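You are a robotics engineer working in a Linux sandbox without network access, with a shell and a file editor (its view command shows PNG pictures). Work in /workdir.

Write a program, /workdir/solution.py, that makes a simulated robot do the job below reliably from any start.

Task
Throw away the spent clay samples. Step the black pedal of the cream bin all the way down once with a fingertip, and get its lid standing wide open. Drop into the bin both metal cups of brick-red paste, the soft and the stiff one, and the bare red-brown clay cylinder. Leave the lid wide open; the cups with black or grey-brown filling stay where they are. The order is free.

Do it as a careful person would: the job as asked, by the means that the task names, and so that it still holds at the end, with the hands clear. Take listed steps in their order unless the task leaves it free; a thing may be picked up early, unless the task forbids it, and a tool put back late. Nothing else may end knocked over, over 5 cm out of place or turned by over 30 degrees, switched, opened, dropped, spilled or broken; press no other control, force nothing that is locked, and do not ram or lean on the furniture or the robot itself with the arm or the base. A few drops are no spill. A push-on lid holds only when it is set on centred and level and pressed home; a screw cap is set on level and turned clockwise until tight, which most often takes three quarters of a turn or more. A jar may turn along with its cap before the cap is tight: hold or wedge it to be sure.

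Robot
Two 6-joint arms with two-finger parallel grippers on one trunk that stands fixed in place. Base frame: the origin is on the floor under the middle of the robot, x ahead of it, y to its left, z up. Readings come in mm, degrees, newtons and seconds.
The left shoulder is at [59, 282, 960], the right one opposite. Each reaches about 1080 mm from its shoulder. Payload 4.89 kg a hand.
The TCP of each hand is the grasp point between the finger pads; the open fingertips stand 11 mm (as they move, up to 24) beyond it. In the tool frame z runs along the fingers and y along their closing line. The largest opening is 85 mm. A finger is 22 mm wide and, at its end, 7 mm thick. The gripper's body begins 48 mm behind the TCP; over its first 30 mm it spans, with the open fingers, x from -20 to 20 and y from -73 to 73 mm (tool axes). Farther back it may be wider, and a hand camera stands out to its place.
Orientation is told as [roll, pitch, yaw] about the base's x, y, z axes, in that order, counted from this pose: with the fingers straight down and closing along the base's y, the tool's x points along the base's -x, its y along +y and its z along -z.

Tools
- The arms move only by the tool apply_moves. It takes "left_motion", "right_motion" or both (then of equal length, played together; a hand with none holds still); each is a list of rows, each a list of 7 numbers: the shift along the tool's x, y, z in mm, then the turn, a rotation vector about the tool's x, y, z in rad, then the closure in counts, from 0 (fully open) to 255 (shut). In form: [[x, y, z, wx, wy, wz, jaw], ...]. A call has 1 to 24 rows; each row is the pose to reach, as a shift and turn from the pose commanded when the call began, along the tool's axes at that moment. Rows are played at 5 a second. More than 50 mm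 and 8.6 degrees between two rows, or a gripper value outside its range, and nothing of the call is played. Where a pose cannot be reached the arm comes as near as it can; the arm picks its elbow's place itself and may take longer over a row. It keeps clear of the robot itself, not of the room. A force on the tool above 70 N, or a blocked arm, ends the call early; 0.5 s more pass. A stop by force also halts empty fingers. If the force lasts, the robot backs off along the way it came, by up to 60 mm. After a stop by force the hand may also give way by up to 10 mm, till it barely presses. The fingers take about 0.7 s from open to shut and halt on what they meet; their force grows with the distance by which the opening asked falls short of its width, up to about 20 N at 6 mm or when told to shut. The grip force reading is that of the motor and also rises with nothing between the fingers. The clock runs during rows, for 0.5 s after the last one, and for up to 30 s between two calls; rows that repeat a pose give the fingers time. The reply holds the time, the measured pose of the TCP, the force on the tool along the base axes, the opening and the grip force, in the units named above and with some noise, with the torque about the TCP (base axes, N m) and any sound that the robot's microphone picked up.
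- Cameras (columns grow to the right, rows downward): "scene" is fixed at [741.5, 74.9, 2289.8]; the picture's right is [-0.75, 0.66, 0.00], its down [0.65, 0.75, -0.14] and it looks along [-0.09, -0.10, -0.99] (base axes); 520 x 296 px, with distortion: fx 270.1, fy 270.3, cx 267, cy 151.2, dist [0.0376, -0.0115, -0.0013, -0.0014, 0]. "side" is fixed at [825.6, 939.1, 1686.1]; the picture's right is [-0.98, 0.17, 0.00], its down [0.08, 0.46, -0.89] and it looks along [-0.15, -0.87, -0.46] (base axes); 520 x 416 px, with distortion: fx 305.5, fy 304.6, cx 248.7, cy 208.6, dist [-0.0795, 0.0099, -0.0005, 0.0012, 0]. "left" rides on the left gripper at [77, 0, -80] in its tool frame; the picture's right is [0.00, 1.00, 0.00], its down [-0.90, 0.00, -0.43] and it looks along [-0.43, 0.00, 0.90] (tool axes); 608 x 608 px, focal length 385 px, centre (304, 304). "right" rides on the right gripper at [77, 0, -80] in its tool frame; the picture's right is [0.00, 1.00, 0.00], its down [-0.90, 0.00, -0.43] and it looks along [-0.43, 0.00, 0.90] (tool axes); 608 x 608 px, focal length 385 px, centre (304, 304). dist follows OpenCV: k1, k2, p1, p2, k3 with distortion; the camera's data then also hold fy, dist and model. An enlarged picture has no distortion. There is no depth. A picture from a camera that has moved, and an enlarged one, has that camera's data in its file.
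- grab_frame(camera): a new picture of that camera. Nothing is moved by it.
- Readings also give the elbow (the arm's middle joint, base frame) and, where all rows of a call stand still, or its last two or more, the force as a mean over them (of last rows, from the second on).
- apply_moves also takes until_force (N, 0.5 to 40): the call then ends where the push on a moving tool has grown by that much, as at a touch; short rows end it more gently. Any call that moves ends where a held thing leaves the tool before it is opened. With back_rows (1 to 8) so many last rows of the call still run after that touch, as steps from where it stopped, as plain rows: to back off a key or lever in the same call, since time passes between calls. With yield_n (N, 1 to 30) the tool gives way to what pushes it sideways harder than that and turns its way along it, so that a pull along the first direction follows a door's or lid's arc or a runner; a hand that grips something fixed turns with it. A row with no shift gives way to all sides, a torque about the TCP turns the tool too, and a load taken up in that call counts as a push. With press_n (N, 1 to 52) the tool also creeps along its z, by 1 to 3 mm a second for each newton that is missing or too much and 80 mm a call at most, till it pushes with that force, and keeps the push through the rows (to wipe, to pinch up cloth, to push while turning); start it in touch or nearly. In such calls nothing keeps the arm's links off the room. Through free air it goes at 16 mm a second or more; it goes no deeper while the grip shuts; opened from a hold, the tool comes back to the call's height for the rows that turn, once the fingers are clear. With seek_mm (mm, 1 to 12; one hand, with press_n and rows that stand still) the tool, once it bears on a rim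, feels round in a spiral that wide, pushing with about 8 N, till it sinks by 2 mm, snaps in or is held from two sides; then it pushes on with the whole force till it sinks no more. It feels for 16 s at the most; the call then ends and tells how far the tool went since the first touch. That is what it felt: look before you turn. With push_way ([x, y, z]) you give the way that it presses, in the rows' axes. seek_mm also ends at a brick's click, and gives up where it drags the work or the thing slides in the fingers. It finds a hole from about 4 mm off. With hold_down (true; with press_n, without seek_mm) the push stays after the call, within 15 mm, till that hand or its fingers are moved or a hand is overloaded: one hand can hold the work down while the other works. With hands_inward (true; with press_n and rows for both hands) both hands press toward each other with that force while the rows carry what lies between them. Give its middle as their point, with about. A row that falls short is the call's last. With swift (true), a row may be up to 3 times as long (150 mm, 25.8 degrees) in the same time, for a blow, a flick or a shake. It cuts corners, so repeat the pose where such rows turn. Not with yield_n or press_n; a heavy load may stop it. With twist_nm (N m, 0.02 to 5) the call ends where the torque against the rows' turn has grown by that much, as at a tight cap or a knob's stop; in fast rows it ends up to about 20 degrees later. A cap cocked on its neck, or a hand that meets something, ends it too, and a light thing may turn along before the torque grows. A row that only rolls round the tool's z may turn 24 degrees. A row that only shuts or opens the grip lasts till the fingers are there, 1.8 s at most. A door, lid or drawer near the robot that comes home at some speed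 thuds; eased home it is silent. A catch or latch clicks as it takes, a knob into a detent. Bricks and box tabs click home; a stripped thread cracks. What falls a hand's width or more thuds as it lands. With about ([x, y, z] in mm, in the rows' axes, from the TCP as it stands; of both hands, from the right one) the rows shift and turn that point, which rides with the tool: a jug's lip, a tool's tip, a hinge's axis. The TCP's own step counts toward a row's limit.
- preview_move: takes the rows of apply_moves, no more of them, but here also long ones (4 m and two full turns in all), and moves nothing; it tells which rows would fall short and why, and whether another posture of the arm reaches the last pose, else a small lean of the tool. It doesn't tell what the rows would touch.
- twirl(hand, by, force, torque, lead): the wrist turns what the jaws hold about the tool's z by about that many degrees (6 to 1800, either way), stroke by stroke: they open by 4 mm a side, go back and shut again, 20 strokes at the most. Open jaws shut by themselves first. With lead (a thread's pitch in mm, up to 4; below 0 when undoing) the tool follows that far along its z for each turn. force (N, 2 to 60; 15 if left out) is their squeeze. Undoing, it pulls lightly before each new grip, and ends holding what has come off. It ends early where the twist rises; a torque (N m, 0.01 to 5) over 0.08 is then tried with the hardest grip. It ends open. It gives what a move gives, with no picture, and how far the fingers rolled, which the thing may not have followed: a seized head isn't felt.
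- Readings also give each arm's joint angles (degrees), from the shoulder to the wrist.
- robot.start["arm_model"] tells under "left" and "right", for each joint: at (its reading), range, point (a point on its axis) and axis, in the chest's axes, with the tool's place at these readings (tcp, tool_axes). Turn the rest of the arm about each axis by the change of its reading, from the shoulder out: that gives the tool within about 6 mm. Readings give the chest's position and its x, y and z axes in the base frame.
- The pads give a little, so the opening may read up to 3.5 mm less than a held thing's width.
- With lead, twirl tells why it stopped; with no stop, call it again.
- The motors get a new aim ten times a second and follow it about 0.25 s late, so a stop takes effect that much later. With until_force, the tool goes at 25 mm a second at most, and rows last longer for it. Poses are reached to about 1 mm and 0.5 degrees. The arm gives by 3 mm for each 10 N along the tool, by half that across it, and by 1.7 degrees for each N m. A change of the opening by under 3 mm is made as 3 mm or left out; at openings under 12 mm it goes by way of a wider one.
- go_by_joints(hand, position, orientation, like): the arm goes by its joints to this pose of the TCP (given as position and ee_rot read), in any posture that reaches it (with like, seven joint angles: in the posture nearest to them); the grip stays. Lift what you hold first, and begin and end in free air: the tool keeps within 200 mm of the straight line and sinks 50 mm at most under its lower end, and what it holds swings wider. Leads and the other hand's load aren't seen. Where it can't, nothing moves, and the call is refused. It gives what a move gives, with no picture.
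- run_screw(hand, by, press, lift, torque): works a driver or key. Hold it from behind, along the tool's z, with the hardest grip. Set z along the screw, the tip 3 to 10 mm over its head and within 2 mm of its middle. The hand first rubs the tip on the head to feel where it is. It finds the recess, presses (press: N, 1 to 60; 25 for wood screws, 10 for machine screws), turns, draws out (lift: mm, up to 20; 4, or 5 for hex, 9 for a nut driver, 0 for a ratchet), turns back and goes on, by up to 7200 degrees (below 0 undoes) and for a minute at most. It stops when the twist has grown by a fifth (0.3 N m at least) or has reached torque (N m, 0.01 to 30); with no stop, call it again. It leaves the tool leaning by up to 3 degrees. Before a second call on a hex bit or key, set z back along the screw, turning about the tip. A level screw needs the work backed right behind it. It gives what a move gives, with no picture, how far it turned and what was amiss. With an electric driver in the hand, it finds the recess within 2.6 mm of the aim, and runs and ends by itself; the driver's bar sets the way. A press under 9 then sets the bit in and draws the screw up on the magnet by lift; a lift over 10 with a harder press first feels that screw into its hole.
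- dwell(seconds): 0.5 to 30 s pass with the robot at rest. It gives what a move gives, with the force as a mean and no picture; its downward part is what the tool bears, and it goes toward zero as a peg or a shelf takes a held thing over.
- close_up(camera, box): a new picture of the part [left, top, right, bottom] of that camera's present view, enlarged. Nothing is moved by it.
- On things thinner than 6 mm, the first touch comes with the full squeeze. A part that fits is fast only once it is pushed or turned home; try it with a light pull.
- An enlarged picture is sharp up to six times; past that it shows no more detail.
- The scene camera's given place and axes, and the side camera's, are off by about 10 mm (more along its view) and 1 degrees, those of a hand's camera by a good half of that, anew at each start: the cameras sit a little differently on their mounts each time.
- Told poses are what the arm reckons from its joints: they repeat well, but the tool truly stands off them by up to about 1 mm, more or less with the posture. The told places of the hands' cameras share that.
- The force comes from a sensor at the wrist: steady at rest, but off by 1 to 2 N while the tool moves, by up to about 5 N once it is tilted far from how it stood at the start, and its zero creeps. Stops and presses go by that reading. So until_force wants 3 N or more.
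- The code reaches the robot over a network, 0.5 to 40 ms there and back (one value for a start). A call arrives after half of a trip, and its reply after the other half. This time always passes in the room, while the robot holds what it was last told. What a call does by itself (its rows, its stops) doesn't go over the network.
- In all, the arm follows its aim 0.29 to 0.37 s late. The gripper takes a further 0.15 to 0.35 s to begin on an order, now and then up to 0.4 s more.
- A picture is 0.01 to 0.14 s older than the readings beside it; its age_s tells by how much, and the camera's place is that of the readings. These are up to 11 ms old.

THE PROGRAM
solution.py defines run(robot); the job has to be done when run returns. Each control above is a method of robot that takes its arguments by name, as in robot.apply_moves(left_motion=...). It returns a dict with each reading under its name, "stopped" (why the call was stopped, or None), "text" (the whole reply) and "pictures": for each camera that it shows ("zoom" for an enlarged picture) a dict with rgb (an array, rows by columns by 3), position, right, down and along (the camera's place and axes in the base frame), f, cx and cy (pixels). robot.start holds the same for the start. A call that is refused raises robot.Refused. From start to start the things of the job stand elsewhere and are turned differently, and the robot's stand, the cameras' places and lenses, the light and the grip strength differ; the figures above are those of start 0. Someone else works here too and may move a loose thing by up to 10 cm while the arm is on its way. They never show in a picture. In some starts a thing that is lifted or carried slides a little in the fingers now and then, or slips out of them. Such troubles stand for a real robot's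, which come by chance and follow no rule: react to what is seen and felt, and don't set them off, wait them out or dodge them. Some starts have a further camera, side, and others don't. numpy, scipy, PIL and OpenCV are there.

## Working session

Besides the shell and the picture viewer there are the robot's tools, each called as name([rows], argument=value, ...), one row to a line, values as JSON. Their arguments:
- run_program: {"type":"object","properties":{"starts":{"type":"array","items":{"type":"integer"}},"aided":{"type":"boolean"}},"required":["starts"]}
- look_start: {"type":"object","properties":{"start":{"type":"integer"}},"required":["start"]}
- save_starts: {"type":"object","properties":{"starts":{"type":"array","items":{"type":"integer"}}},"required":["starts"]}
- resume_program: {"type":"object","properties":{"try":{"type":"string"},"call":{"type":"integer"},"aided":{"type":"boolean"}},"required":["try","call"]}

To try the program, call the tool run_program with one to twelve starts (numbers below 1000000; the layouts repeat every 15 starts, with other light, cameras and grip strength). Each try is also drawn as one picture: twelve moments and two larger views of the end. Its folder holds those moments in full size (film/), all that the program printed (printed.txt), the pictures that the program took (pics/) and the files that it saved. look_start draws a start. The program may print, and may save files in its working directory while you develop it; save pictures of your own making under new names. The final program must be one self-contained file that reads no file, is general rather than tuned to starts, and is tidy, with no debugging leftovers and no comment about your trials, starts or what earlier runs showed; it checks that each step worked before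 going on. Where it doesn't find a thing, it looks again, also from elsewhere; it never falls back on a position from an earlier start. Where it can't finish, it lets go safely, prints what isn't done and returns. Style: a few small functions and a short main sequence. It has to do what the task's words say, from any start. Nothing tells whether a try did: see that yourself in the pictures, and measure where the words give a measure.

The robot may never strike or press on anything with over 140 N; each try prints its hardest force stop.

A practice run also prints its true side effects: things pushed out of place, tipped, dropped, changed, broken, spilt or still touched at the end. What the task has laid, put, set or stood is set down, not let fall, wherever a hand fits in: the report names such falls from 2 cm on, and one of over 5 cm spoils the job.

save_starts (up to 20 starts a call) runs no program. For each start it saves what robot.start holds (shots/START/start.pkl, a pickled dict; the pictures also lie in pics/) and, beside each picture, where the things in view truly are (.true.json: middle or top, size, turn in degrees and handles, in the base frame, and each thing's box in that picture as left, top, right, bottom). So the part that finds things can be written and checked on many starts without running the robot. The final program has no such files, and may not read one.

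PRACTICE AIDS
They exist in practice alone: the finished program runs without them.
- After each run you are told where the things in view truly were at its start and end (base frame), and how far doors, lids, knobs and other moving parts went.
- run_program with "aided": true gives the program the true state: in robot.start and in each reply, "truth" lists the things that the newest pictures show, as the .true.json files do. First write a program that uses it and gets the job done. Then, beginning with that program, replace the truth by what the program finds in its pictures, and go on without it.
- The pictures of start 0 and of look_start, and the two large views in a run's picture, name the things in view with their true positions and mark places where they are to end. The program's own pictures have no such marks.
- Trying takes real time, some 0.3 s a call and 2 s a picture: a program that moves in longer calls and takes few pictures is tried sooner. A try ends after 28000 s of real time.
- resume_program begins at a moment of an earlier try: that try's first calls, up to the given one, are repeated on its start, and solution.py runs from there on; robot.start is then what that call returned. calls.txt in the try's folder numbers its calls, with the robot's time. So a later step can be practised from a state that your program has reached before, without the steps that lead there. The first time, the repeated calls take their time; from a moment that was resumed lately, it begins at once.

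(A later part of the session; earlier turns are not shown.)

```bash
    raise Trouble('the sample does not stay in its place')


def take(rig, hand, kind, pose):
    """Feels its way down round the sample, grips it and lifts it."""
    rig.glide(hand, shifted(pose, 44 * UP))
    rig.nudge(hand, pose[:3, 3] - rig.read(hand, 'position'), 25, until_force=5)
    if rig.read(hand, 'position')[2] > pose[2, 3] + 6:
        raise Trouble('the fingers have met something on the way down')
    if not -5 < rig.grip(hand, SHUT) - WIDTH[kind] < 3:
        rig.grip(hand, OPEN)
        raise Trouble(f'the fingers have not closed on the {kind}')
    rig.taken_at[hand] = pose
    rig.glide(hand, hover(pose))


def drop_into_bin(rig, hand):
    """Carries the sample over the bin, makes sure of the open mouth under it, lets go and listens."""
    rig.travel(hand, plan_drop(rig, hand)[1])
    if bin_has_moved(rig, rig.view(other_hand(hand))):
        rig.travel(hand, plan_drop(rig, hand)[1])
    if not mouth_is_dark(rig.view(hand), rig.room.bin):
        raise Trouble('the bin does not stand open under the hand')
    rig.grip(hand, OPEN)
    del rig.taken_at[hand]
    if 'thud' not in rig.reply['text']:
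        raise Trouble('the sample was not heard to land')


def throw_one_away(rig, wanted, mistaken):
    hand, sample = choose_sample(rig, len(wanted), mistaken)
    rig.travel(other_hand(hand), rig.rest(other_hand(hand)))
    kind, pose = close_in(rig, hand, sample, mistaken)
    if kind not in wanted:
        mistaken.append(sample)
        raise Trouble(f'no further {kind} is to be thrown away')
    take(rig, hand, kind, pose)
    drop_into_bin(rig, hand)
    wanted.remove(kind)


# ---------------------------------------------------------------- the job

def put_back(rig, hand):
    """Sets what the hand still holds down where it was taken."""
    if rig.read(hand, 'width') > 15:
        rig.travel(hand, hover(rig.taken_at[hand]))
        rig.glide(hand, shifted(rig.taken_at[hand], 44 * UP))
        rig.nudge(hand, -50 * UP, 15, until_force=4)
    rig.grip(hand, OPEN)
    del rig.taken_at[hand]


def withdraw(rig):
    """Brings both hands to rest, empty, the higher one first; a low one begins by rising slowly."""
    for hand in sorted(SIDE, key=lambda hand: (hand not in rig.taken_at, -rig.read(hand, 'position')[2])):
        if hand in rig.taken_at:
            put_back(rig, hand)
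        if rig.read(hand, 'position')[2] < BENCH + 100:
            rig.nudge(hand, 80 * UP, 25)
        rig.travel(hand, rig.rest(hand))
        rig.grip(hand, OPEN)
    rig.room.samples, rig.room.machines = [], None


def run(robot):
    rig, wanted, mistaken, is_open = Rig(robot), ['cup', 'cup', 'core'], [], False
    for steps_left in range(16, -1, -1):
        try:
            withdraw(rig)
            is_open = bin_is_open(rig)
            if is_open and not wanted or not steps_left:
                break
            if is_open:
                throw_one_away(rig, wanted, mistaken)
            else:
                open_bin(rig)
        except (Trouble, robot.Refused) as trouble:
            print(f'Trouble: {trouble}')
    undone = ['opening the lid'] * (not is_open) + [f'throwing away a {kind}' for kind in wanted]
    print(f'Not done: {", ".join(undone)}.' if undone else 'The samples are in the bin and its lid stands wide open.')
E
sed -i "s/mouth_contrast see_samples plan_opening/mouth_is_dark see_samples plan_step plan_route/; s/'route nudge grip view'/'nudge grip view'/" dev/trace.py
sed -i "s/vals('plan_opening')/vals('plan_step')/; s/re.search(r'(\\\\w+:\[\\\\d.\]+)@.\*(h\\\\S+ t\\\\d+)',l)/re.search(r', (\\\\w+), P.*?(h\\\\S+ t\\\\d+)',l)/" dev/stats.py; grep -n "took=" dev/stats.py
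dev/build.sh trace; awk 'length>120' solution.py | head; python dev/samp_test2.py | grep -c FALSE; python dev/samp_test2.py | head -8
```

```text
7:    took=[re.search(r', (\w+), P.*?(h\S+ t\d+)',l).groups() for l in L if l.startswith('take')]
834 solution.py
    if isinstance(x, Sample): return '%s%s:%.2f@%s' % (x.shape.kind, '' if x.shape.heading is None else int(x.shape.heading), x.score, x.spot.round(1))
    if isinstance(x, np.ndarray) and x.shape == (4, 4): return 'P%s h%.0f t%.0f' % (x[:3, 3].round(1), heading_of(-x[:3, 0] + x[:3, 2]), np.degrees(np.arccos(-x[2, 2])))
            q = a[0].reply; extra = 't=%s %s F%s w%s %s' % (q['t'], q[a[1] + '_position'], q[a[1] + '_wrist_force'], q[a[1] + '_width'], [l for l in q['text'].split('\n') if 'heard' in l])
for _n in 'spot_lid fit_fingers fit_wall fit_pedal mouth_is_dark see_samples plan_step plan_route plan_look plan_grasp plan_drop choose_sample take put_back'.split():
0
start0 stiff clay core *core 0.88 [-4.3 -0.5]
start0 stiff paste cup *cup 0.88 [-4.7  2.6] | cup 0.44 [-0.8  4.1]
start0 stiff paste cup cup 0.95 [-1.7  3.2] | *cup 0.92 [-4.7  2.1]
start0 soft paste cup *cup 0.93 [-3.1  0.7]
start16 stiff clay core *core 0.88 [ 4.6 -0.6]
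start16 stiff paste cup *cup 0.79 [-0.4 -3.4]
start16 soft paste cup *cup 0.92 [ 4.9 -1.8]
start17 stiff paste cup *cup 0.95 [-7.7  7.7] | cup 0.85 [-2.   4.7]
```

```bash
cd /workdir; ls; wc -l solution.py dev/*.py; cat dev/build.sh
```

```text
dev
pics
runs
shots
solution.py
start0
   834 solution.py
    11 dev/a.py
    98 dev/aided.py
    28 dev/base.py
    27 dev/collect.py
   362 dev/core.py
   336 dev/core_old.py
    13 dev/dbg.py
    11 dev/dbg2.py
    26 dev/geo.py
    21 dev/head.py
    14 dev/logs.py
    16 dev/mont.py
    21 dev/plan_test.py
    32 dev/route_test.py
    20 dev/samp_test.py
    23 dev/samp_test2.py
    15 dev/shots.py
    13 dev/stats.py
   279 dev/steps.py
    11 dev/table.py
    31 dev/trace.py
    10 dev/viewlog.py
   162 dev/vision.py
    80 dev/vision_old.py
  2494 total
#!/bin/bash
cd /workdir
cat dev/core.py dev/vision.py dev/steps.py > solution.py
for f in "$@"; do cat dev/$f.py >> solution.py; done
python -c "import ast;ast.parse(open('solution.py').read())" && wc -l solution.py
```

```bash
cd /workdir; cat dev/core.py dev/vision.py
```

```text
"""Opens the pedal bin and drops the two cups of brick-red paste and the clay core into it.

One hand steps the pedal down, which raises the lid most of the way; the other tips the lid back to its stop.
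Each sample is then found by its colour and outline, gripped, and let go over the bin's mouth.

Lengths are in mm and angles in degrees, in the base frame. A pose is a 4 x 4 matrix.
"""
import itertools
from collections import namedtuple

import cv2
import numpy as np
from scipy import interpolate, ndimage, spatial
from scipy.spatial.transform import Rotation

# The robot. TIP is how far the shut fingertips stand beyond the TCP; ROOMY is a gap that needs no more care.
UP = np.array([0.0, 0.0, 1.0])
SIDE = {'left': 1, 'right': -1}
OPEN, HALF_OPEN, SHUT = 0, 150, 255
TIP, ROOMY = 24.0, 20.0
CAMERA, CAMERA_SLANT = np.array([77.0, 0, -80]), 25.5
CAMERA_AXES = np.array([[0, 1, 0], [-0.903, 0, -0.429], [-0.429, 0, 0.903]])

# The bench and the bin. The pedal's back edge and the spot to step on count from the bin's axis.
BENCH = 870.0
MACHINE_TOP = BENCH + 165
BIN_RADIUS, WALL_FOOT, RIM, LID_TOP = 123.0, BENCH + 26, BENCH + 347, BENCH + 380
PEDAL_TOP, PEDAL_BACK, PEDAL_SPOT, PEDAL_HALF_WIDTH, PEDAL_STROKE = BENCH + 44, 128.0, 158.0, 44.0, 26.0
LID_AJAR, LID_WIDE = 68.0, 94.0

# A sample's shape: radius and ends of its red part, heights of its middle and of the grip, heading if it lies.
Shape = namedtuple('Shape', 'kind radius ends middle grip heading')
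Sample = namedtuple('Sample', 'score shape spot')
WIDTH = {'cup': 64, 'core': 38}
SHAPES = [Shape('cup', 30.5, [27], 25, 38, None), Shape('core', 19, [-38, 38], 38, 50, None),
          *(Shape('cup', 30.5, [25], 32, 36, heading) for heading in range(0, 360, 10)),
          *(Shape('core', 19, [-38, 38], 19, 28, heading) for heading in range(0, 180, 10))]


class Trouble(Exception):
    """A step of the job has not worked."""


# ---------------------------------------------------------------- geometry

def level(heading):
    """Horizontal unit vectors with these headings."""
    angle = np.radians(heading)
    return np.stack([np.cos(angle), np.sin(angle), np.zeros_like(angle)], -1)


def heading_of(vector):
    return np.degrees(np.arctan2(vector[..., 1], vector[..., 0]))


def length(vectors):
    return np.linalg.norm(vectors, axis=-1)


def grid(*ranges):
    """All combinations of the ranges, one array for each range."""
    return np.array(list(itertools.product(*ranges)), float).T


def best(scores, *choices):
    """The highest score, and what goes with it in each array of choices."""
    index = np.argmax(scores)
    return (scores[index], *(choice[index] for choice in choices))


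def tool_pose(point, heading, tilt, lean=0.0):
    """Tool at the point, its fingers tilted from straight down toward the heading."""
    angles = np.stack(np.broadcast_arrays(lean, np.negative(tilt), heading), -1)
    turn = Rotation.from_euler('xyz', angles, degrees=True).as_matrix() * [-1, 1, -1]
    pose = np.zeros(np.broadcast_shapes(turn.shape[:-2], np.shape(point)[:-1]) + (4, 4))
    pose[..., :3, :3], pose[..., :3, 3], pose[..., 3, 3] = turn, point, 1
    return pose


def shifted(pose, by=0.0, own=(0, 0, 0)):
    """The pose moved along the base's axes and along its own."""
    pose = pose.copy()
    pose[..., :3, 3] += by + np.einsum('...ij,...j->...i', pose[..., :3, :3], own)
    return pose


def hover(pose):
    return shifted(pose, 110 * UP, own=(0, 0, -30))


def between(start, end, shares):
    """Poses at these shares of the straight way from start to end."""
    step = np.linalg.inv(start) @ end
    turn = Rotation.from_matrix(step[..., :3, :3].reshape(-1, 3, 3)).as_rotvec()
    turns = Rotation.from_rotvec(np.multiply.outer(shares, turn).reshape(-1, 3)).as_matrix()
    part = np.repeat(step[None], len(shares), 0)
    part[..., :3, :3] = turns.reshape(part.shape[:-2] + (3, 3))
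    part[..., :3, 3] = np.multiply.outer(shares, step[..., :3, 3])
    return start @ part


# ---------------------------------------------------------------- the robot's shape and the room's

def other_hand(hand):
    return 'right' if hand == 'left' else 'left'


def from_shoulder(hand, spot):
    return spot[:2] - [60, 282 * SIDE[hand]]


def reach_ahead(opening):
    """How far the fingertips stand beyond the TCP."""
    return TIP - 13 * (opening / 85) ** 2


def hand_balls(opening):
    """Balls (x, y, z, radius) in the tool frame that cover the hand, the four of the fingertips first."""
    half, ahead = opening / 2, reach_ahead(opening)
    finger = [(half + 3, ahead - 9, 9), (half + 5, ahead - 28, 11), (28 + 0.36 * opening, -33, 16),
              (48 + opening / 12, -58, 17), (30 + opening / 3, -80, 17)]
    body = [(0, 0, -75, 32), (82, 0, -95, 22), (55, 0, -110, 14), (-40, 0, -98, 28), (0, 0, -125, 42),
            (0, 0, -165, 42), (0, 0, -205, 44), (0, 0, -242, 46), (0, 0, -272, 46)]
    return np.array([(0, side * y, z, radius) for y, z, radius in finger for side in (-1, 1)] + body)


def arm_balls(hand, poses, opening):
    """Centres and radii of balls that cover hand and arm, and how far the poses are within the arm's range."""
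    upper, fore, offset, side = 425.0, 392.0, 134.0, SIDE[hand]
    base = np.array([60.0, 420.0 * side, 960.0])
    wrist = poses[..., :3, 3] - 242 * poses[..., :3, 2]
    swing = np.degrees(np.arcsin(offset / np.maximum(length((wrist - base)[..., :2]), offset)))
    across = level(heading_of(wrist - base) + side * swing + 90)
    link = np.cross(poses[..., :3, 2], across)
    unlocked = np.maximum(length(link), 1e-6)
    link = link / unlocked[..., None]
    shoulder, bend, out = base - side * offset * across, wrist - 100 * link, side * 127 * across
    span = length(bend - shoulder)[..., None]
    line, along = (bend - shoulder) / span, (upper ** 2 - fore ** 2 + span ** 2) / (2 * span)
    elbow = shoulder + along * line + np.sqrt(np.maximum(upper ** 2 - along ** 2, 0)) * np.cross(line, across)
    limbs = [(shoulder, elbow, 6, 66), (elbow + out, bend + out, 7, 60),
             (bend + 1.15 * out, bend - 20 * link, 3, 52), (bend + 45 * link, wrist, 1, 46)]
    limbs = [(a + (b - a) * share, radius) for a, b, count, radius in limbs for share in np.linspace(0, 1, count)]
    own = hand_balls(opening)
    centres = poses[..., None, :3, 3] + own[:, :3] @ np.swapaxes(poses[..., :3, :3], -1, -2)
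    centres = np.concatenate([centres, np.stack([centre for centre, _ in limbs], -2)], -2)
    roll = np.degrees(np.arccos(np.clip(-np.sum(link * poses[..., :3, 0], -1), -1, 1)))
    off_trunk = length(elbow[..., :2] - [-120, 0]) - 260
    reach = np.min([808 - span[..., 0], span[..., 0] - 280, 200 * (unlocked - 0.4), 160 - roll, off_trunk], 0)
    return centres, np.concatenate([own[:, 3], [radius for _, radius in limbs]]), reach


def outside(aside, above):
    """Distance to a cylinder from the distances to its wall and to its end."""
    return np.where((aside > 0) & (above > 0), np.hypot(aside, above), np.maximum(aside, above))


class Room:
    """What is known of the bin and of everything else that the arms must keep off."""

    def __init__(self, bin_centre):
        self.bin, self.facing, self.lid = bin_centre, None, 0.0
        self.samples, self.machines = [], None

    def pedal(self):
        return np.append(self.bin, PEDAL_TOP) + PEDAL_SPOT * level(self.facing)

    def lid_frame(self, angle):
        """The hinge, and the lid's axes: toward its tab, along the hinge and out of its top."""
        front, turn = level(self.facing), np.radians(angle)
        ahead, top = front * np.cos(turn) + UP * np.sin(turn), UP * np.cos(turn) - front * np.sin(turn)
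        return np.append(self.bin, RIM + 2) - BIN_RADIUS * front, np.array([ahead, np.cross(top, ahead), top])

    def to_lid(self, points, angle):
        if self.facing is None:
            return outside(length(points[..., :2] - self.bin) - BIN_RADIUS - 32, points[..., 2] - LID_TOP)
        hinge, axes = self.lid_frame(angle)
        local = (points - hinge) @ axes.T
        disc = outside(length(local[..., :2] - [BIN_RADIUS, 0]) - 130, abs(local[..., 2] - 13) - 18)
        tab = length(np.maximum(abs(local - [258, 0, 2]) - [18, 42, 6], 0))
        return np.minimum(disc, tab)

    def distance(self, points, lid=None):
        """How far the points are from the nearest thing."""
        places, heights = points[..., :2], points[..., 2]
        gaps = [heights - BENCH + 12, outside(length(places - self.bin) - BIN_RADIUS - 5, heights - RIM),
                self.to_lid(points, self.lid if lid is None else lid)]
        for _, shape, spot in self.samples:
            radius = shape.radius + 3 if shape.heading is None else 42
            gaps.append(outside(length(places - spot[:2]) - radius, heights - spot[2] - shape.middle - 4))
        if self.machines is not None:
            aside = self.machines.query(places, distance_upper_bound=100)[0]
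            gaps.append(np.hypot(aside, np.maximum(heights - MACHINE_TOP, 0)))
        return np.min(gaps, 0)


# ---------------------------------------------------------------- moving

class Rig:
    """The robot, with its last readings and moves that are planned round the room."""

    def __init__(self, robot):
        self.robot, self.reply = robot, robot.start
        self.jaw, self.taken_at, self.camera_offset = dict.fromkeys(SIDE, OPEN), {}, {}
        self.fixed_cameras = [camera for camera in ('scene', 'side') if camera in robot.start['pictures']]
        self.room = Room(spot_lid(View(robot.start['pictures']['scene'])))

    def view(self, camera):
        picture = self.robot.grab_frame(camera=camera)['pictures'][camera]
        return View(picture, self.camera_offset.get(camera, (0, 0, 0)))

    def read(self, hand, name):
        return np.array(self.reply[f'{hand}_{name}'], float)

    def pose(self, hand):
        roll, pitch, yaw = self.read(hand, 'ee_rot')
        return tool_pose(self.read(hand, 'position'), yaw, -pitch, roll)

    def rest(self, hand, swing=0.0):
        """The pose in which a hand keeps out of the way and looks at the bin."""
        spot = np.array([470.0, 500 * SIDE[hand], RIM + 120])
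        return tool_pose(spot, heading_of(self.room.bin - spot[:2]) + swing, 22)

    def clearance(self, hand, poses, opening=85, other_pose=None, lid=None, touching=False):
        """The least gap to the room and the other arm at each pose; below zero where it is out of reach."""
        centres, radii, reach = arm_balls(hand, poses, opening)
        if touching:
            centres, radii = centres[..., 4:, :], radii[4:]
        gaps, other = self.room.distance(centres, lid) - radii, other_hand(hand)
        for centre, radius in zip(*arm_balls(other, self.rest(other) if other_pose is None else other_pose, 85)[:2]):
            gaps = np.minimum(gaps, length(centres - centre) - radii - radius - 25)
        gap = np.minimum(gaps.min(-1), np.where(reach < 0, reach - ROOMY, ROOMY))
        if hand in self.taken_at:
            gap = np.minimum(gap, self.room.distance(poses[..., :3, 3]) - 45)
        return gap

    def play(self, hand, rows, **stops):
        rows = [[*map(float, row), self.jaw[hand]] for row in rows]
        self.reply = self.robot.apply_moves(**{f'{hand}_motion': rows}, **stops)
        return self.reply['stopped']

    def grip(self, hand, jaw):
        """Sets the fingers and returns their opening."""
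        if jaw != self.jaw[hand]:
            self.jaw[hand] = jaw
            self.play(hand, np.zeros((4, 6)))
        return self.read(hand, 'width')

    def nudge(self, hand, by, speed, **stops):
        """Shifts the commanded pose, slowly and evenly. Returns why it was stopped, if it was."""
        count = int(np.clip(np.ceil(5 * length(by) / speed), 1, 24))
        step = np.append(by @ self.pose(hand)[:3, :3], [0, 0, 0])
        return self.play(hand, np.outer(np.linspace(0, 1, count + 1)[1:], step), **stops)

    def glide(self, hand, goal):
        """Goes straight to the goal, with a soft start and end."""
        for _ in range(5):
            step = np.linalg.inv(self.pose(hand)) @ goal
            step = np.append(step[:3, 3], Rotation.from_matrix(step[:3, :3]).as_rotvec())
            count = int(max(length(step[:3]) / 28, np.degrees(length(step[3:])) / 5)) + 3
            shares = (1 - np.cos(np.linspace(0, np.pi, min(count, 23) + 1)[1:])) / 2 * min(1, 23 / count)
            stopped = self.play(hand, np.outer(np.append(shares, shares[-1]), step))
            if stopped:
                raise Trouble(stopped)
            if count <= 23 and length(self.read(hand, 'position') - goal[:3, 3]) < 4:
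                return
        raise Trouble(f'the {hand} arm does not get to its goal')

    def travel(self, hand, goal):
        """Goes to the goal by a clear way, unless it is there."""
        if not np.allclose(self.pose(hand), goal, 0, [0.03, 0.03, 0.03, 3]):
            for pose in plan_route(self, hand, goal):
                self.glide(hand, pose)


# ---------------------------------------------------------------- choosing ways and poses

def plan_route(rig, hand, goal):
    """The poses of a short clear way to the goal: straight, or by one or two turning points."""
    state = rig.read(hand, 'width'), rig.pose(other_hand(hand))
    ends, dice = np.array([rig.pose(hand), goal]), np.random.default_rng(0)
    tight, places = rig.clearance(hand, ends, *state) - 3, ends[:, :3, 3]

    def clear(first, second, count=25):
        ways = between(first, second, np.linspace(0, 1, count))
        needed = (tight + length(ways[..., None, :3, 3] - places) / 8).min(-1)
        return (rig.clearance(hand, ways, *state) >= np.minimum(needed, ROOMY - 4)).all(0)

    if clear(*ends, 50):
        return [goal]
    for spread in (70, 120, 200):
        turns = shifted(between(*ends, np.clip(dice.uniform(-0.3, 1.3, 400), 0, 1)), dice.normal(0, spread, (400, 3)))
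        out, high = length(turns[:, :2, 3]), turns[:, 2, 3] > places[:, 2].min()
        turns = turns[high & (out > 380) & (out < length(places[:, :2]).max()) & clear(turns, turns, 1)]
        turns = np.concatenate([ends, turns])
        early, late = turns[clear(ends[0], turns)], turns[clear(turns, goal)]
        first, second = early.repeat(len(late), 0), np.tile(late, (len(early), 1, 1))
        middle = length(first[:, :3, 3] - second[:, :3, 3])
        legs = length(first[:, :3, 3] - places[0]) + length(second[:, :3, 3] - places[1])
        order = np.argsort(legs + middle + 40 * (middle > 0))[:1000]
        for batch in np.split(order, range(100, len(order), 100)):
            for index in batch[clear(first[batch], second[batch])]:
                way = [ends[0], first[index], second[index], goal]
                return [pose for last, pose in zip(way, way[1:]) if not np.array_equal(last, pose)]
    raise Trouble(f'there is no clear way for the {hand} arm')


def plan_look(rig, hand, heading):
    """A pose from which the hand's camera looks at the foot of the bin, about along the heading."""
    swing, steeper, farther = grid(range(-40, 41, 10), (-10, 0, 10, 20), (0.85, 1, 1.15, 1.3))
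    target = np.append(rig.room.bin, BENCH + 90) - BIN_RADIUS * level(heading)
    poses = tool_pose(target, heading + swing, 58 + steeper - CAMERA_SLANT)
    poses = shifted(poses, own=-CAMERA - np.outer(330 * farther, CAMERA_AXES[2]))
    return best(rig.clearance(hand, poses) - abs(swing) / 5 - abs(steeper) / 4 - 15 * abs(farther - 1), poses)


def plan_push(rig, hand, other_pose):
    """Poses of the shut fingertips: just before the raised lid, and where they have tipped it to its stop."""
    height, aside, swing, tilt = grid((125, 150, 180), (-95, -75, -40, 0, 40, 75, 95), range(-90, 91, 15), (65, 80))
    (hinge, axes), front = rig.room.lid_frame(90), level(rig.room.facing)
    spots = hinge + np.outer(height, axes[0]) + np.outer(aside, axes[1])
    upright = shifted(tool_pose(spots, rig.room.facing + 180 + swing, tilt), own=(0, 0, -TIP))
    touch, end = (shifted(upright, np.outer(height / np.tan(np.radians(lid)), front)) for lid in (LID_AJAR, LID_WIDE))
    start = shifted(touch, 45 * front)
    stages = (start, LID_AJAR), (touch, LID_AJAR), (shifted(end, 15 * front), LID_WIDE)
    gap = np.min([rig.clearance(hand, poses, 0, other_pose, lid, touching=True) for poses, lid in stages], 0)
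    off = np.hypot(height - BIN_RADIUS, aside)
    awkward = abs(swing) / 30 + abs(tilt - 80) / 20 + (180 - height) / 12 + off / 20 + 50 * (off > 100)
    return best(gap - awkward, start, end)


def plan_step(rig):
    """The hand for the pedal and its pose with the shut fingertips on it, such that the other gets at the lid."""
    swing, tilt = grid(range(-60, 61, 15), (25, 30, 35, 45))
    poses, plans = shifted(tool_pose(rig.room.pedal(), rig.room.facing + 180 + swing, tilt), own=(-11, 0, -TIP)), []
    stroke = np.array([shifted(poses, height * UP) for height in (90, 0, -30)])
    for hand in SIDE:
        steps = rig.clearance(hand, stroke, 0, touching=True).min(0) - abs(swing) / 15 - abs(tilt - 25) / 5
        for index in np.argsort(-steps)[:4]:
            push = plan_push(rig, other_hand(hand), stroke[-1, index])[0]
            plans.append((min(steps[index], push) + (steps[index] + push) / 10, hand, poses[index]))
    return max(plans, key=lambda plan: plan[0])


def plan_grasp(rig, hand, sample):
    """A pose with the open fingers round the sample; across it, if it lies."""
    toward, lying = heading_of(from_shoulder(hand, sample.spot)), sample.shape.heading
    swings = range(-90, 91, 10) if lying is None else (lying - toward) % 180 - np.array([0, 180])
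    swing, tilt = grid(swings, range(0, 51, 5))
    poses = tool_pose(np.append(sample.spot[:2], BENCH + sample.shape.grip), toward + swing, tilt)
    gap = rig.clearance(hand, between(poses, hover(poses), np.linspace(0, 1, 5))).min(0)
    return best(gap - abs(tilt - 20) / 10 - abs(swing) / 30, poses)


def plan_drop(rig, hand):
    """A pose that holds a sample just over the bin's mouth."""
    ahead, aside, swing, tilt = grid((-40, -20, 0, 20), range(-40, 41, 20), range(-45, 46, 15), range(15, 76, 10))
    toward, off = heading_of(from_shoulder(hand, rig.room.bin)), np.hypot(ahead, aside)
    spots = np.append(rig.room.bin, RIM + 66) + np.outer(ahead, level(toward)) + np.outer(aside, level(toward + 90))
    poses = tool_pose(spots, toward + swing, tilt)
    awkward = abs(swing) / 30 + abs(tilt - 35) / 10 + off / 10 + 50 * (off > 46)
    return best(rig.clearance(hand, poses) - awkward, poses)


# ---------------------------------------------------------------- seeing

class View:
    """A picture, freed of distortion, as maps of log brightness and colour, and the camera that took it."""

    def __init__(self, picture, offset=(0, 0, 0)):
        self.focal, self.centre = picture['f'], np.array([picture['cx'], picture['cy']])
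        self.axes = np.array([picture[name] for name in ('right', 'down', 'along')], float)
        self.origin = picture['position'] + offset @ self.axes
        rgb = picture['rgb']
        if 'dist' in picture:
            lens = np.array([[self.focal, 0, self.centre[0]], [0, picture['fy'], self.centre[1]], [0, 0, 1]])
            rgb = cv2.undistort(rgb, lens, np.array(picture['dist']))
        red, green, blue = np.log(cv2.GaussianBlur(rgb / 1.0, (0, 0), 0.7) + 12).transpose(2, 0, 1)
        self.maps = {'light': red, 'red': np.minimum(red - green, 0.65 * (red - blue)),
                     'blue': np.where(green > 4.3, blue - red, 0)}

    def pixels(self, points):
        local = (points - self.origin) @ self.axes.T
        return self.centre + self.focal * local[..., :2] / np.maximum(local[..., 2:], 1)

    def pixel_size(self, point):
        return length(point - self.origin) / self.focal

    def ground(self, pixels, height):
        """Where the rays through these pixels come down to this height."""
        rays = (pixels - self.centre) / self.focal @ self.axes[:2] + self.axes[2]
        return self.origin + rays * (height - self.origin[2]) / np.minimum(rays[..., 2:], -0.01)

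    def at(self, points, name='light'):
        """The map's values at these points; not a number outside the picture."""
        places = np.moveaxis(self.pixels(points)[..., ::-1], -1, 0)
        return ndimage.map_coordinates(self.maps[name], places, order=1, cval=np.nan)

    def edge(self, points, rising, widths, name='light', full=0.6):
        """From 0 to 1, how much of an outline shows as a step up in the given directions."""
        steps = [self.at(points + width * rising, name) - self.at(points - width * rising, name) for width in widths]
        return np.clip(np.nan_to_num(steps) / full, -0.3, 1).mean((0, -1))

    def round_bin(self, centre, shares):
        """Directions from the bin's axis to its wall; the shares -1 and 1 give the wall's two visible sides."""
        away = self.origin[:2] - centre
        return level(heading_of(away) + shares * np.degrees(np.arccos(min(BIN_RADIUS / length(away), 1))))


def search(score, guess, spans, count=11):
    """The best score and its parameters, from ever finer grids round the guess."""
    steps = grid(*[np.linspace(-span, span, count) if span else [0] for span in spans]).T
    for finer in range(3):
        trials = guess + steps * (2.75 / count) ** finer
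        top, guess = best(score(trials), trials)
    return top, guess


def spot_lid(view):
    """Roughly where the shut lid shows as a bright disc."""
    centres, ring = grid(range(450, 1051, 10), range(-600, 601, 10), [RIM + 12]).T, level(np.arange(0, 360, 12))
    inner, edge, outer = (np.nan_to_num(view.at(centres[:, None] + radius * ring), nan=4) for radius in (60, 112, 145))
    brightness = np.percentile(np.hstack([inner, edge]), 15, 1)
    return best(brightness + 2 * np.clip(edge - outer, -0.3, 0.7).mean(1), centres[:, :2])[1]


def fit_fingers(view, opening):
    """How well the half-open fingertips show against the bin, and the camera's offset on its mount."""
    half, ahead = opening / 2, reach_ahead(opening)
    outline = [((x, half, ahead), (0, -1, 0)) for x in (-8, -3, 3, 8)]
    outline += [((-11, half, ahead - back), (0, -1, 0)) for back in (5, 15)]
    outline += [((11, half + out, ahead), (0, 0, 1)) for out in (2, 3, 4, 5)]
    points, rising = np.concatenate([outline, np.multiply(outline, [1, -1, 1])]).transpose(1, 0, 2)
    to_base = CAMERA_AXES.T @ view.axes
    points, rising = view.origin + (points - CAMERA) @ to_base, rising @ to_base
    return search(lambda offsets: view.edge(points - (offsets @ view.axes)[:, None], rising, (2.5, 1, 0.3)),
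                  np.zeros(3), (14, 14, 30))


def fit_wall(view, centre, span=120):
    """How well the foot and the sides of the bin's cream wall show near this centre, and where its centre is."""
    shares = np.concatenate([np.linspace(-0.9, 0.9, 16), [-1] * 6, [1] * 6])
    heights = np.concatenate([[0] * 16, *[np.linspace(25, 125, 6)] * 2])[:, None]
    for reach in (span, span / 8):
        outward = view.round_bin(centre, shares)
        outline, rising = BIN_RADIUS * outward + heights * UP, np.where(heights > 0, -outward, UP)
        score, foot = search(lambda feet: view.edge(feet[:, None] + outline, rising, (10, 4, 1.2)),
                             np.append(centre, WALL_FOOT), (reach, reach, 0), 31)
        centre = foot[:2]
    return score, centre


def fit_pedal(view, centre):
    """How well the pedal shows as a dark notch in the foot of the wall, and which way it points."""
    wall = np.append(centre, WALL_FOOT + 8) + BIN_RADIUS * view.round_bin(centre, np.linspace(-0.85, 0.85, 150))
    dark = np.clip(np.nan_to_num(view.at(wall + 24 * UP) - view.at(wall)) * 4 - 1, 0, 1)
    crossing = view.ground(view.pixels(wall), PEDAL_TOP) - np.append(centre, 0)
    headings = heading_of(view.origin[:2] - centre) + np.arange(-80, 81)
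    hidden = (level(headings) @ crossing.T > PEDAL_BACK) & (abs(level(headings + 90) @ crossing.T) < PEDAL_HALF_WIDTH)
    return best(np.minimum(hidden, dark).sum(1) / np.maximum(np.maximum(hidden, dark).sum(1), 25), headings)


def mouth_is_dark(view, centre):
    """Whether the bin's dark inside shows where the shut lid would be."""
    return np.mean(view.at(np.append(centre, RIM) + 55 * level(np.arange(0, 360, 30))) < 4.45) > 0.3


def red_part(shape):
    """Points round the red part of a sample, from its middle."""
    axis, across = UP if shape.heading is None else level(shape.heading), level((shape.heading or 0) + 90)
    ring = level(np.arange(0, 360, 15))[:, :2] @ [across, np.cross(axis, across)]
    return np.concatenate([shape.radius * ring + end * axis for end in shape.ends])


def fit_shape(view, shape, pixel):
    """The sample of this shape that best fits the red patch round the pixel."""
    body = red_part(shape)
    spot = view.ground(pixel, BENCH + shape.middle + body[:, 2].mean()) - body.mean(0)
    if shape.kind == 'cup' and body.mean(0) @ (view.origin - spot) < 8 * length(view.origin - spot):
        return Sample(0.0, shape, spot)
    corners = spatial.ConvexHull(view.pixels(spot + body), qhull_options='QJ').vertices
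    hull = body[np.append(corners, corners[0])]
    way = np.append(0, np.cumsum(length(np.diff(hull, axis=0))))
    outline = interpolate.interp1d(way, hull, axis=0)(np.linspace(0, way[-1], 32, endpoint=False))
    inward = np.cross(spot + outline - view.origin, np.roll(outline, -1, 0) - np.roll(outline, 1, 0))
    inward *= max(1, view.pixel_size(spot) / 1.5) / length(inward)[:, None]
    score, spot = search(lambda spots: view.edge(spots[:, None] + outline, inward, (6, 3, 1.5), 'red', 0.5),
                         spot, (30, 30, 0))
    return Sample(score - 0.08 * (shape.heading is not None), shape, spot)


def patch_middles(view, mask):
    """The middle pixels of those patches of the mask that are within reach and as wide as a sample."""
    patches, depth = ndimage.label(mask)[0], ndimage.distance_transform_edt(mask)
    for patch in np.unique(patches[depth > 1.2]):
        own = depth * (patches == patch)
        pixel = np.array(ndimage.center_of_mass(own ** 4))[::-1]
        spot = view.ground(pixel, BENCH + 40)
        if 8 < own.max() * view.pixel_size(spot) < 50 and 400 < length(spot[:2]) < 1200 and spot[0] > 0:
            yield pixel


def see_samples(view):
    """The red samples in view, the surest first. A second pass finds one that shows partly behind another."""
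    red, samples = (view.maps['red'] > 0.26).astype(np.uint8), []
    for _ in range(2):
        for pixel in patch_middles(view, red):
            fit = max((fit_shape(view, shape, pixel) for shape in SHAPES), key=lambda fit: fit.score)
            covered = view.pixels(fit.spot + 1.25 * red_part(fit.shape))
            cv2.fillConvexPoly(red, cv2.convexHull(covered.round().astype(np.int32)), 0)
            if fit.score > 0.38:
                samples.append(fit)
    samples.sort(key=lambda fit: -fit.score)
    return [fit for rank, fit in enumerate(samples) if apart(fit, samples[:rank], 38)]


def apart(sample, others, gap):
    return all(length(sample.spot[:2] - other.spot[:2]) > gap for other in others)


def see_machines(view):
    """The part of the bench that the blue machines cover or hide."""
    spots = grid(range(200, 1300, 10), range(-1000, 1000, 10), [BENCH + 25]).T
    return spatial.cKDTree(spots[view.at(spots, 'blue') > 0.45, :2])
```

```bash
cd /workdir; cat dev/steps.py dev/trace.py
```

```text
# ---------------------------------------------------------------- opening the bin

def sight_bin(rig):
    """Finds the bin from afar: where a fixed camera shows its lid, or else anywhere ahead of the robot."""
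    room = rig.room
    room.facing, room.lid = None, 0.0
    shown = (spot_lid(rig.view(camera)) for camera in rig.fixed_cameras)
    for guess in itertools.chain(shown, grid((650, 850), (-300, -100, 100, 300)).T):
        room.bin, hand = guess, 'left' if guess[1] > 0 else 'right'
        rig.travel(hand, rig.rest(hand))
        score, centre = fit_wall(rig.view(hand), guess)
        if score > 0.55:
            room.bin = centre
            return
    raise Trouble('the bin is not to be seen')


def study_bin(rig, hand, pose):
    """Looks at the bin from near and gauges the hand's camera against it. Returns the pedal's fit."""
    rig.travel(other_hand(hand), rig.rest(other_hand(hand)))
    opening = rig.grip(hand, HALF_OPEN)
    rig.travel(hand, pose)
    score, offset = fit_fingers(rig.view(hand), opening)
    if score > 0.7:
        rig.camera_offset[hand] = offset
    view = rig.view(hand)
    score, centre = fit_wall(view, rig.room.bin)
    if score < 0.55:
        raise Trouble('the bin is not where it seemed to be')
    rig.room.bin = centre
    return fit_pedal(view, centre)


def find_pedal(rig):
    """Looks from farther and farther round the bin, till the pedal is found and both cameras are gauged."""
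    notch = facing = 0.0
    for swing, hand in itertools.product((20, 60, 90), ('right', 'left')):
        if notch < 0.65 or hand not in rig.camera_offset:
            gap, pose = plan_look(rig, hand, heading_of(rig.room.bin) - swing * SIDE[hand])
            if gap > 0:
                notch, facing = max((notch, facing), study_bin(rig, hand, pose))
    if notch < 0.65:
        raise Trouble('the pedal is not to be seen')
    rig.room.facing = facing


def reach_pedal(rig, hand, pose):
    """Brings the shut fingertips over the pedal, looking again on the way. Returns the pose that touches it."""
    room = rig.room
    rig.grip(hand, SHUT)
    for height, outward, span in ((130, 40, 120), (25, 0, 8)):
        rig.travel(hand, shifted(pose, height * UP + outward * level(room.facing)))
        view, before = rig.view(hand), room.pedal()
        wall, centre = fit_wall(view, room.bin, span)
        notch, facing = fit_pedal(view, centre)
        if wall < 0.35 or notch < 0.55:
            raise Trouble('the pedal is no longer in sight')
        room.bin, room.facing = centre, facing
        if length(room.pedal() - before) > 25:
            raise Trouble('the bin has been moved')
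        pose = shifted(pose, room.pedal() - before)
    return pose


def step_pedal(rig, hand, pose):
    """Presses the pedal down until it goes no farther, and keeps it there."""
    rig.glide(hand, shifted(pose, 12 * UP))
    rig.nudge(hand, -36 * UP, 12, until_force=40)
    for _ in range(16):
        before = pose[2, 3] - rig.read(hand, 'position')[2]
        rig.nudge(hand, -2.5 * UP, 6)
        depth, force = pose[2, 3] - rig.read(hand, 'position')[2], rig.read(hand, 'wrist_force')[2]
        if depth > PEDAL_STROKE + 12 or force > 55:
            break
        if depth > PEDAL_STROKE and depth - before < 0.8 and force > 10:
            rig.room.lid = LID_AJAR
            return
    raise Trouble('the pedal has not gone down to its stop')


def push_lid(rig, hand):
    """Tips the raised lid back until the fingers feel its stop."""
    _, start, end = plan_push(rig, hand, rig.pose(other_hand(hand)))
    back = -level(rig.room.facing)

    def way_left():
        return (end[:3, 3] - rig.read(hand, 'position')) @ back

    rig.grip(hand, SHUT)
    rig.travel(hand, start)
    rig.nudge(hand, (way_left() - 28) * back, 25, until_force=6)
    felt = any(rig.nudge(hand, (way_left() + beyond) * back, 9, until_force=4) and way_left() < 22
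               for beyond in (15, 20, 25))
    rig.glide(hand, start)
    if not felt:
        raise Trouble('the lid has not come to its stop')
    rig.room.lid = LID_WIDE


def open_bin(rig):
    sight_bin(rig)
    find_pedal(rig)
    withdraw(rig)
    gap, hand, pose = plan_step(rig)
    if gap < -15:
        raise Trouble('the arms do not get at both the pedal and the lid')
    step_pedal(rig, hand, reach_pedal(rig, hand, pose))
    push_lid(rig, other_hand(hand))


def bin_has_moved(rig, view):
    """Whether the view shows the bin in another place, which is then noted."""
    score, centre = fit_wall(view, rig.room.bin)
    moved = score > 0.55 and length(centre - rig.room.bin) > 30
    if moved:
        rig.room.bin = centre
    return moved


def bin_is_open(rig):
    """Whether the lid has been tipped back and stays there, as seen by the resting hand that is more before it."""
    room = rig.room
    if room.lid != LID_WIDE:
        return False
    view = rig.view(max(SIDE, key=lambda hand: (rig.read(hand, 'position') - room.pedal()) @ level(room.facing)))
    bin_has_moved(rig, view)
    return mouth_is_dark(view, room.bin)


# ---------------------------------------------------------------- throwing the samples away

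def overviews(rig):
    """Views of the bench, from the fixed cameras first and then from the raised hands."""
    for camera in rig.fixed_cameras:
        yield rig.view(camera)
    for hand, swing in itertools.product(SIDE, (0, 35, 70, 105, -35)):
        rig.travel(hand, rig.rest(hand, swing * SIDE[hand]))
        yield rig.view(hand)


def choose_sample(rig, count, mistaken):
    """The hand and the sample that are easiest to bring together; the other samples are noted."""
    room, drop = rig.room, {hand: plan_drop(rig, hand)[0] for hand in SIDE}
    for view in overviews(rig):
        samples = [sample for sample in see_samples(view)
                   if length(sample.spot[:2] - room.bin) > BIN_RADIUS and apart(sample, mistaken, 30)]
        choices = []
        for hand, sample in itertools.product(SIDE, samples[:count]):
            room.samples = [other for other in samples if other is not sample]
            gap = min(plan_grasp(rig, hand, sample)[0], drop[hand])
            if gap > -15:
                choices.append((gap - length(from_shoulder(hand, sample.spot)) / 40, hand, sample, room.samples))
        if choices:
            _, hand, sample, room.samples = max(choices, key=lambda choice: choice[0])
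            return hand, sample
    raise Trouble('no sample is to be seen within reach')


def look_for(rig, hand, sample):
    """The sample as the hand's camera shows it now, or None. Takes note of what stands round it."""
    room, view = rig.room, rig.view(hand)
    seen = see_samples(view)
    near = [fit for fit in seen if fit.score > 0.5 and not apart(fit, [sample], 160)]
    found = min(near, key=lambda fit: length(fit.spot - sample.spot), default=None)
    if found:
        unseen = [old for old in room.samples if apart(old, seen, 60)]
        room.samples, room.machines = [fit for fit in seen if fit is not found] + unseen, see_machines(view)
    return found


def hover_over(rig, hand, sample):
    """Goes over the sample and returns the pose that grips it."""
    gap, pose = plan_grasp(rig, hand, sample)
    if gap < -15:
        raise Trouble('the sample leaves no room for the hand')
    rig.travel(hand, hover(pose))
    return pose


def close_in(rig, hand, sample, mistaken):
    """Brings the open fingers just over the sample, following it if it moves. Returns its kind and the grip's pose."""
    for _ in range(5):
        hover_over(rig, hand, sample)
        guess, sample = sample, look_for(rig, hand, sample)
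        if not sample:
            mistaken.append(guess)
            raise Trouble('no sample stands where one seemed to be')
        if apart(sample, [guess], 50):
            continue
        pose = hover_over(rig, hand, sample)
        rig.glide(hand, shifted(pose, 52 * UP))
        again = look_for(rig, hand, sample)
        if again and not apart(again, [sample], 10):
            return sample.shape.kind, shifted(pose, (again.spot - sample.spot) * [1, 1, 0])
        rig.glide(hand, hover(pose))
        sample = again or sample
    raise Trouble('the sample does not stay in its place')


def take(rig, hand, kind, pose):
    """Feels its way down round the sample, grips it and lifts it."""
    rig.glide(hand, shifted(pose, 44 * UP))
    rig.nudge(hand, pose[:3, 3] - rig.read(hand, 'position'), 25, until_force=5)
    if rig.read(hand, 'position')[2] > pose[2, 3] + 6:
        raise Trouble('the fingers have met something on the way down')
    if not -5 < rig.grip(hand, SHUT) - WIDTH[kind] < 3:
        rig.grip(hand, OPEN)
        raise Trouble(f'the fingers have not closed on the {kind}')
    rig.taken_at[hand] = pose
    rig.glide(hand, hover(pose))


def drop_into_bin(rig, hand):
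    """Carries the sample over the bin, makes sure of the open mouth under it, lets go and listens."""
    rig.travel(hand, plan_drop(rig, hand)[1])
    if bin_has_moved(rig, rig.view(other_hand(hand))):
        rig.travel(hand, plan_drop(rig, hand)[1])
    if not mouth_is_dark(rig.view(hand), rig.room.bin):
        raise Trouble('the bin does not stand open under the hand')
    rig.grip(hand, OPEN)
    del rig.taken_at[hand]
    if 'thud' not in rig.reply['text']:
        raise Trouble('the sample was not heard to land')


def throw_one_away(rig, wanted, mistaken):
    hand, sample = choose_sample(rig, len(wanted), mistaken)
    rig.travel(other_hand(hand), rig.rest(other_hand(hand)))
    kind, pose = close_in(rig, hand, sample, mistaken)
    if kind not in wanted:
        mistaken.append(sample)
        raise Trouble(f'no further {kind} is to be thrown away')
    take(rig, hand, kind, pose)
    drop_into_bin(rig, hand)
    wanted.remove(kind)


# ---------------------------------------------------------------- the job

def put_back(rig, hand):
    """Sets what the hand still holds down where it was taken."""
    if rig.read(hand, 'width') > 15:
        rig.travel(hand, hover(rig.taken_at[hand]))
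        rig.glide(hand, shifted(rig.taken_at[hand], 44 * UP))
        rig.nudge(hand, -50 * UP, 15, until_force=4)
    rig.grip(hand, OPEN)
    del rig.taken_at[hand]


def withdraw(rig):
    """Brings both hands to rest, empty, the higher one first; a low one begins by rising slowly."""
    for hand in sorted(SIDE, key=lambda hand: (hand not in rig.taken_at, -rig.read(hand, 'position')[2])):
        if hand in rig.taken_at:
            put_back(rig, hand)
        if rig.read(hand, 'position')[2] < BENCH + 100:
            rig.nudge(hand, 80 * UP, 25)
        rig.travel(hand, rig.rest(hand))
        rig.grip(hand, OPEN)
    rig.room.samples, rig.room.machines = [], None


def run(robot):
    rig, wanted, mistaken, is_open = Rig(robot), ['cup', 'cup', 'core'], [], False
    for steps_left in range(16, -1, -1):
        try:
            withdraw(rig)
            is_open = bin_is_open(rig)
            if is_open and not wanted or not steps_left:
                break
            if is_open:
                throw_one_away(rig, wanted, mistaken)
            else:
                open_bin(rig)
        except (Trouble, robot.Refused) as trouble:
            print(f'Trouble: {trouble}')
    undone = ['opening the lid'] * (not is_open) + [f'throwing away a {kind}' for kind in wanted]
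    print(f'Not done: {", ".join(undone)}.' if undone else 'The samples are in the bin and its lid stands wide open.')


import time as _time
_log = open('trace.txt', 'w')
np.set_printoptions(precision=2, suppress=True, linewidth=200)
_rigs = []
def _fmt(x):
    if isinstance(x, Sample): return '%s%s:%.2f@%s' % (x.shape.kind, '' if x.shape.heading is None else int(x.shape.heading), x.score, x.spot.round(1))
    if isinstance(x, np.ndarray) and x.shape == (4, 4): return 'P%s h%.0f t%.0f' % (x[:3, 3].round(1), heading_of(-x[:3, 0] + x[:3, 2]), np.degrees(np.arccos(-x[2, 2])))
    if isinstance(x, np.ndarray) and x.size > 8: return '..'
    if isinstance(x, (list, tuple)): return '(' + ', '.join(map(_fmt, x)) + ')'
    if isinstance(x, (View, Rig)): return ''
    if isinstance(x, float): return '%.2f' % x
    return str(x)
def _wrap(name, f):
    def g(*a, **k):
        t = _time.process_time()
        try:
            r = f(*a, **k)
        except Exception as e:
            print(name, _fmt(a), 'RAISED', repr(e), file=_log, flush=True); raise
        extra = ''
        if name in ('nudge', 'grip'):
            q = a[0].reply; extra = 't=%s %s F%s w%s %s' % (q['t'], q[a[1] + '_position'], q[a[1] + '_wrist_force'], q[a[1] + '_width'], [l for l in q['text'].split('\n') if 'heard' in l])
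        print(name, _fmt(a), '->', _fmt(r)[:260], extra, '[%.1fs]' % (_time.process_time() - t), file=_log, flush=True)
        return r
    return g
for _n in 'spot_lid fit_fingers fit_wall fit_pedal mouth_is_dark see_samples plan_step plan_route plan_look plan_grasp plan_drop choose_sample take put_back'.split():
    globals()[_n] = _wrap(_n, globals()[_n])
for _n in 'nudge grip view'.split():
    setattr(Rig, _n, _wrap(_n, getattr(Rig, _n)))
```

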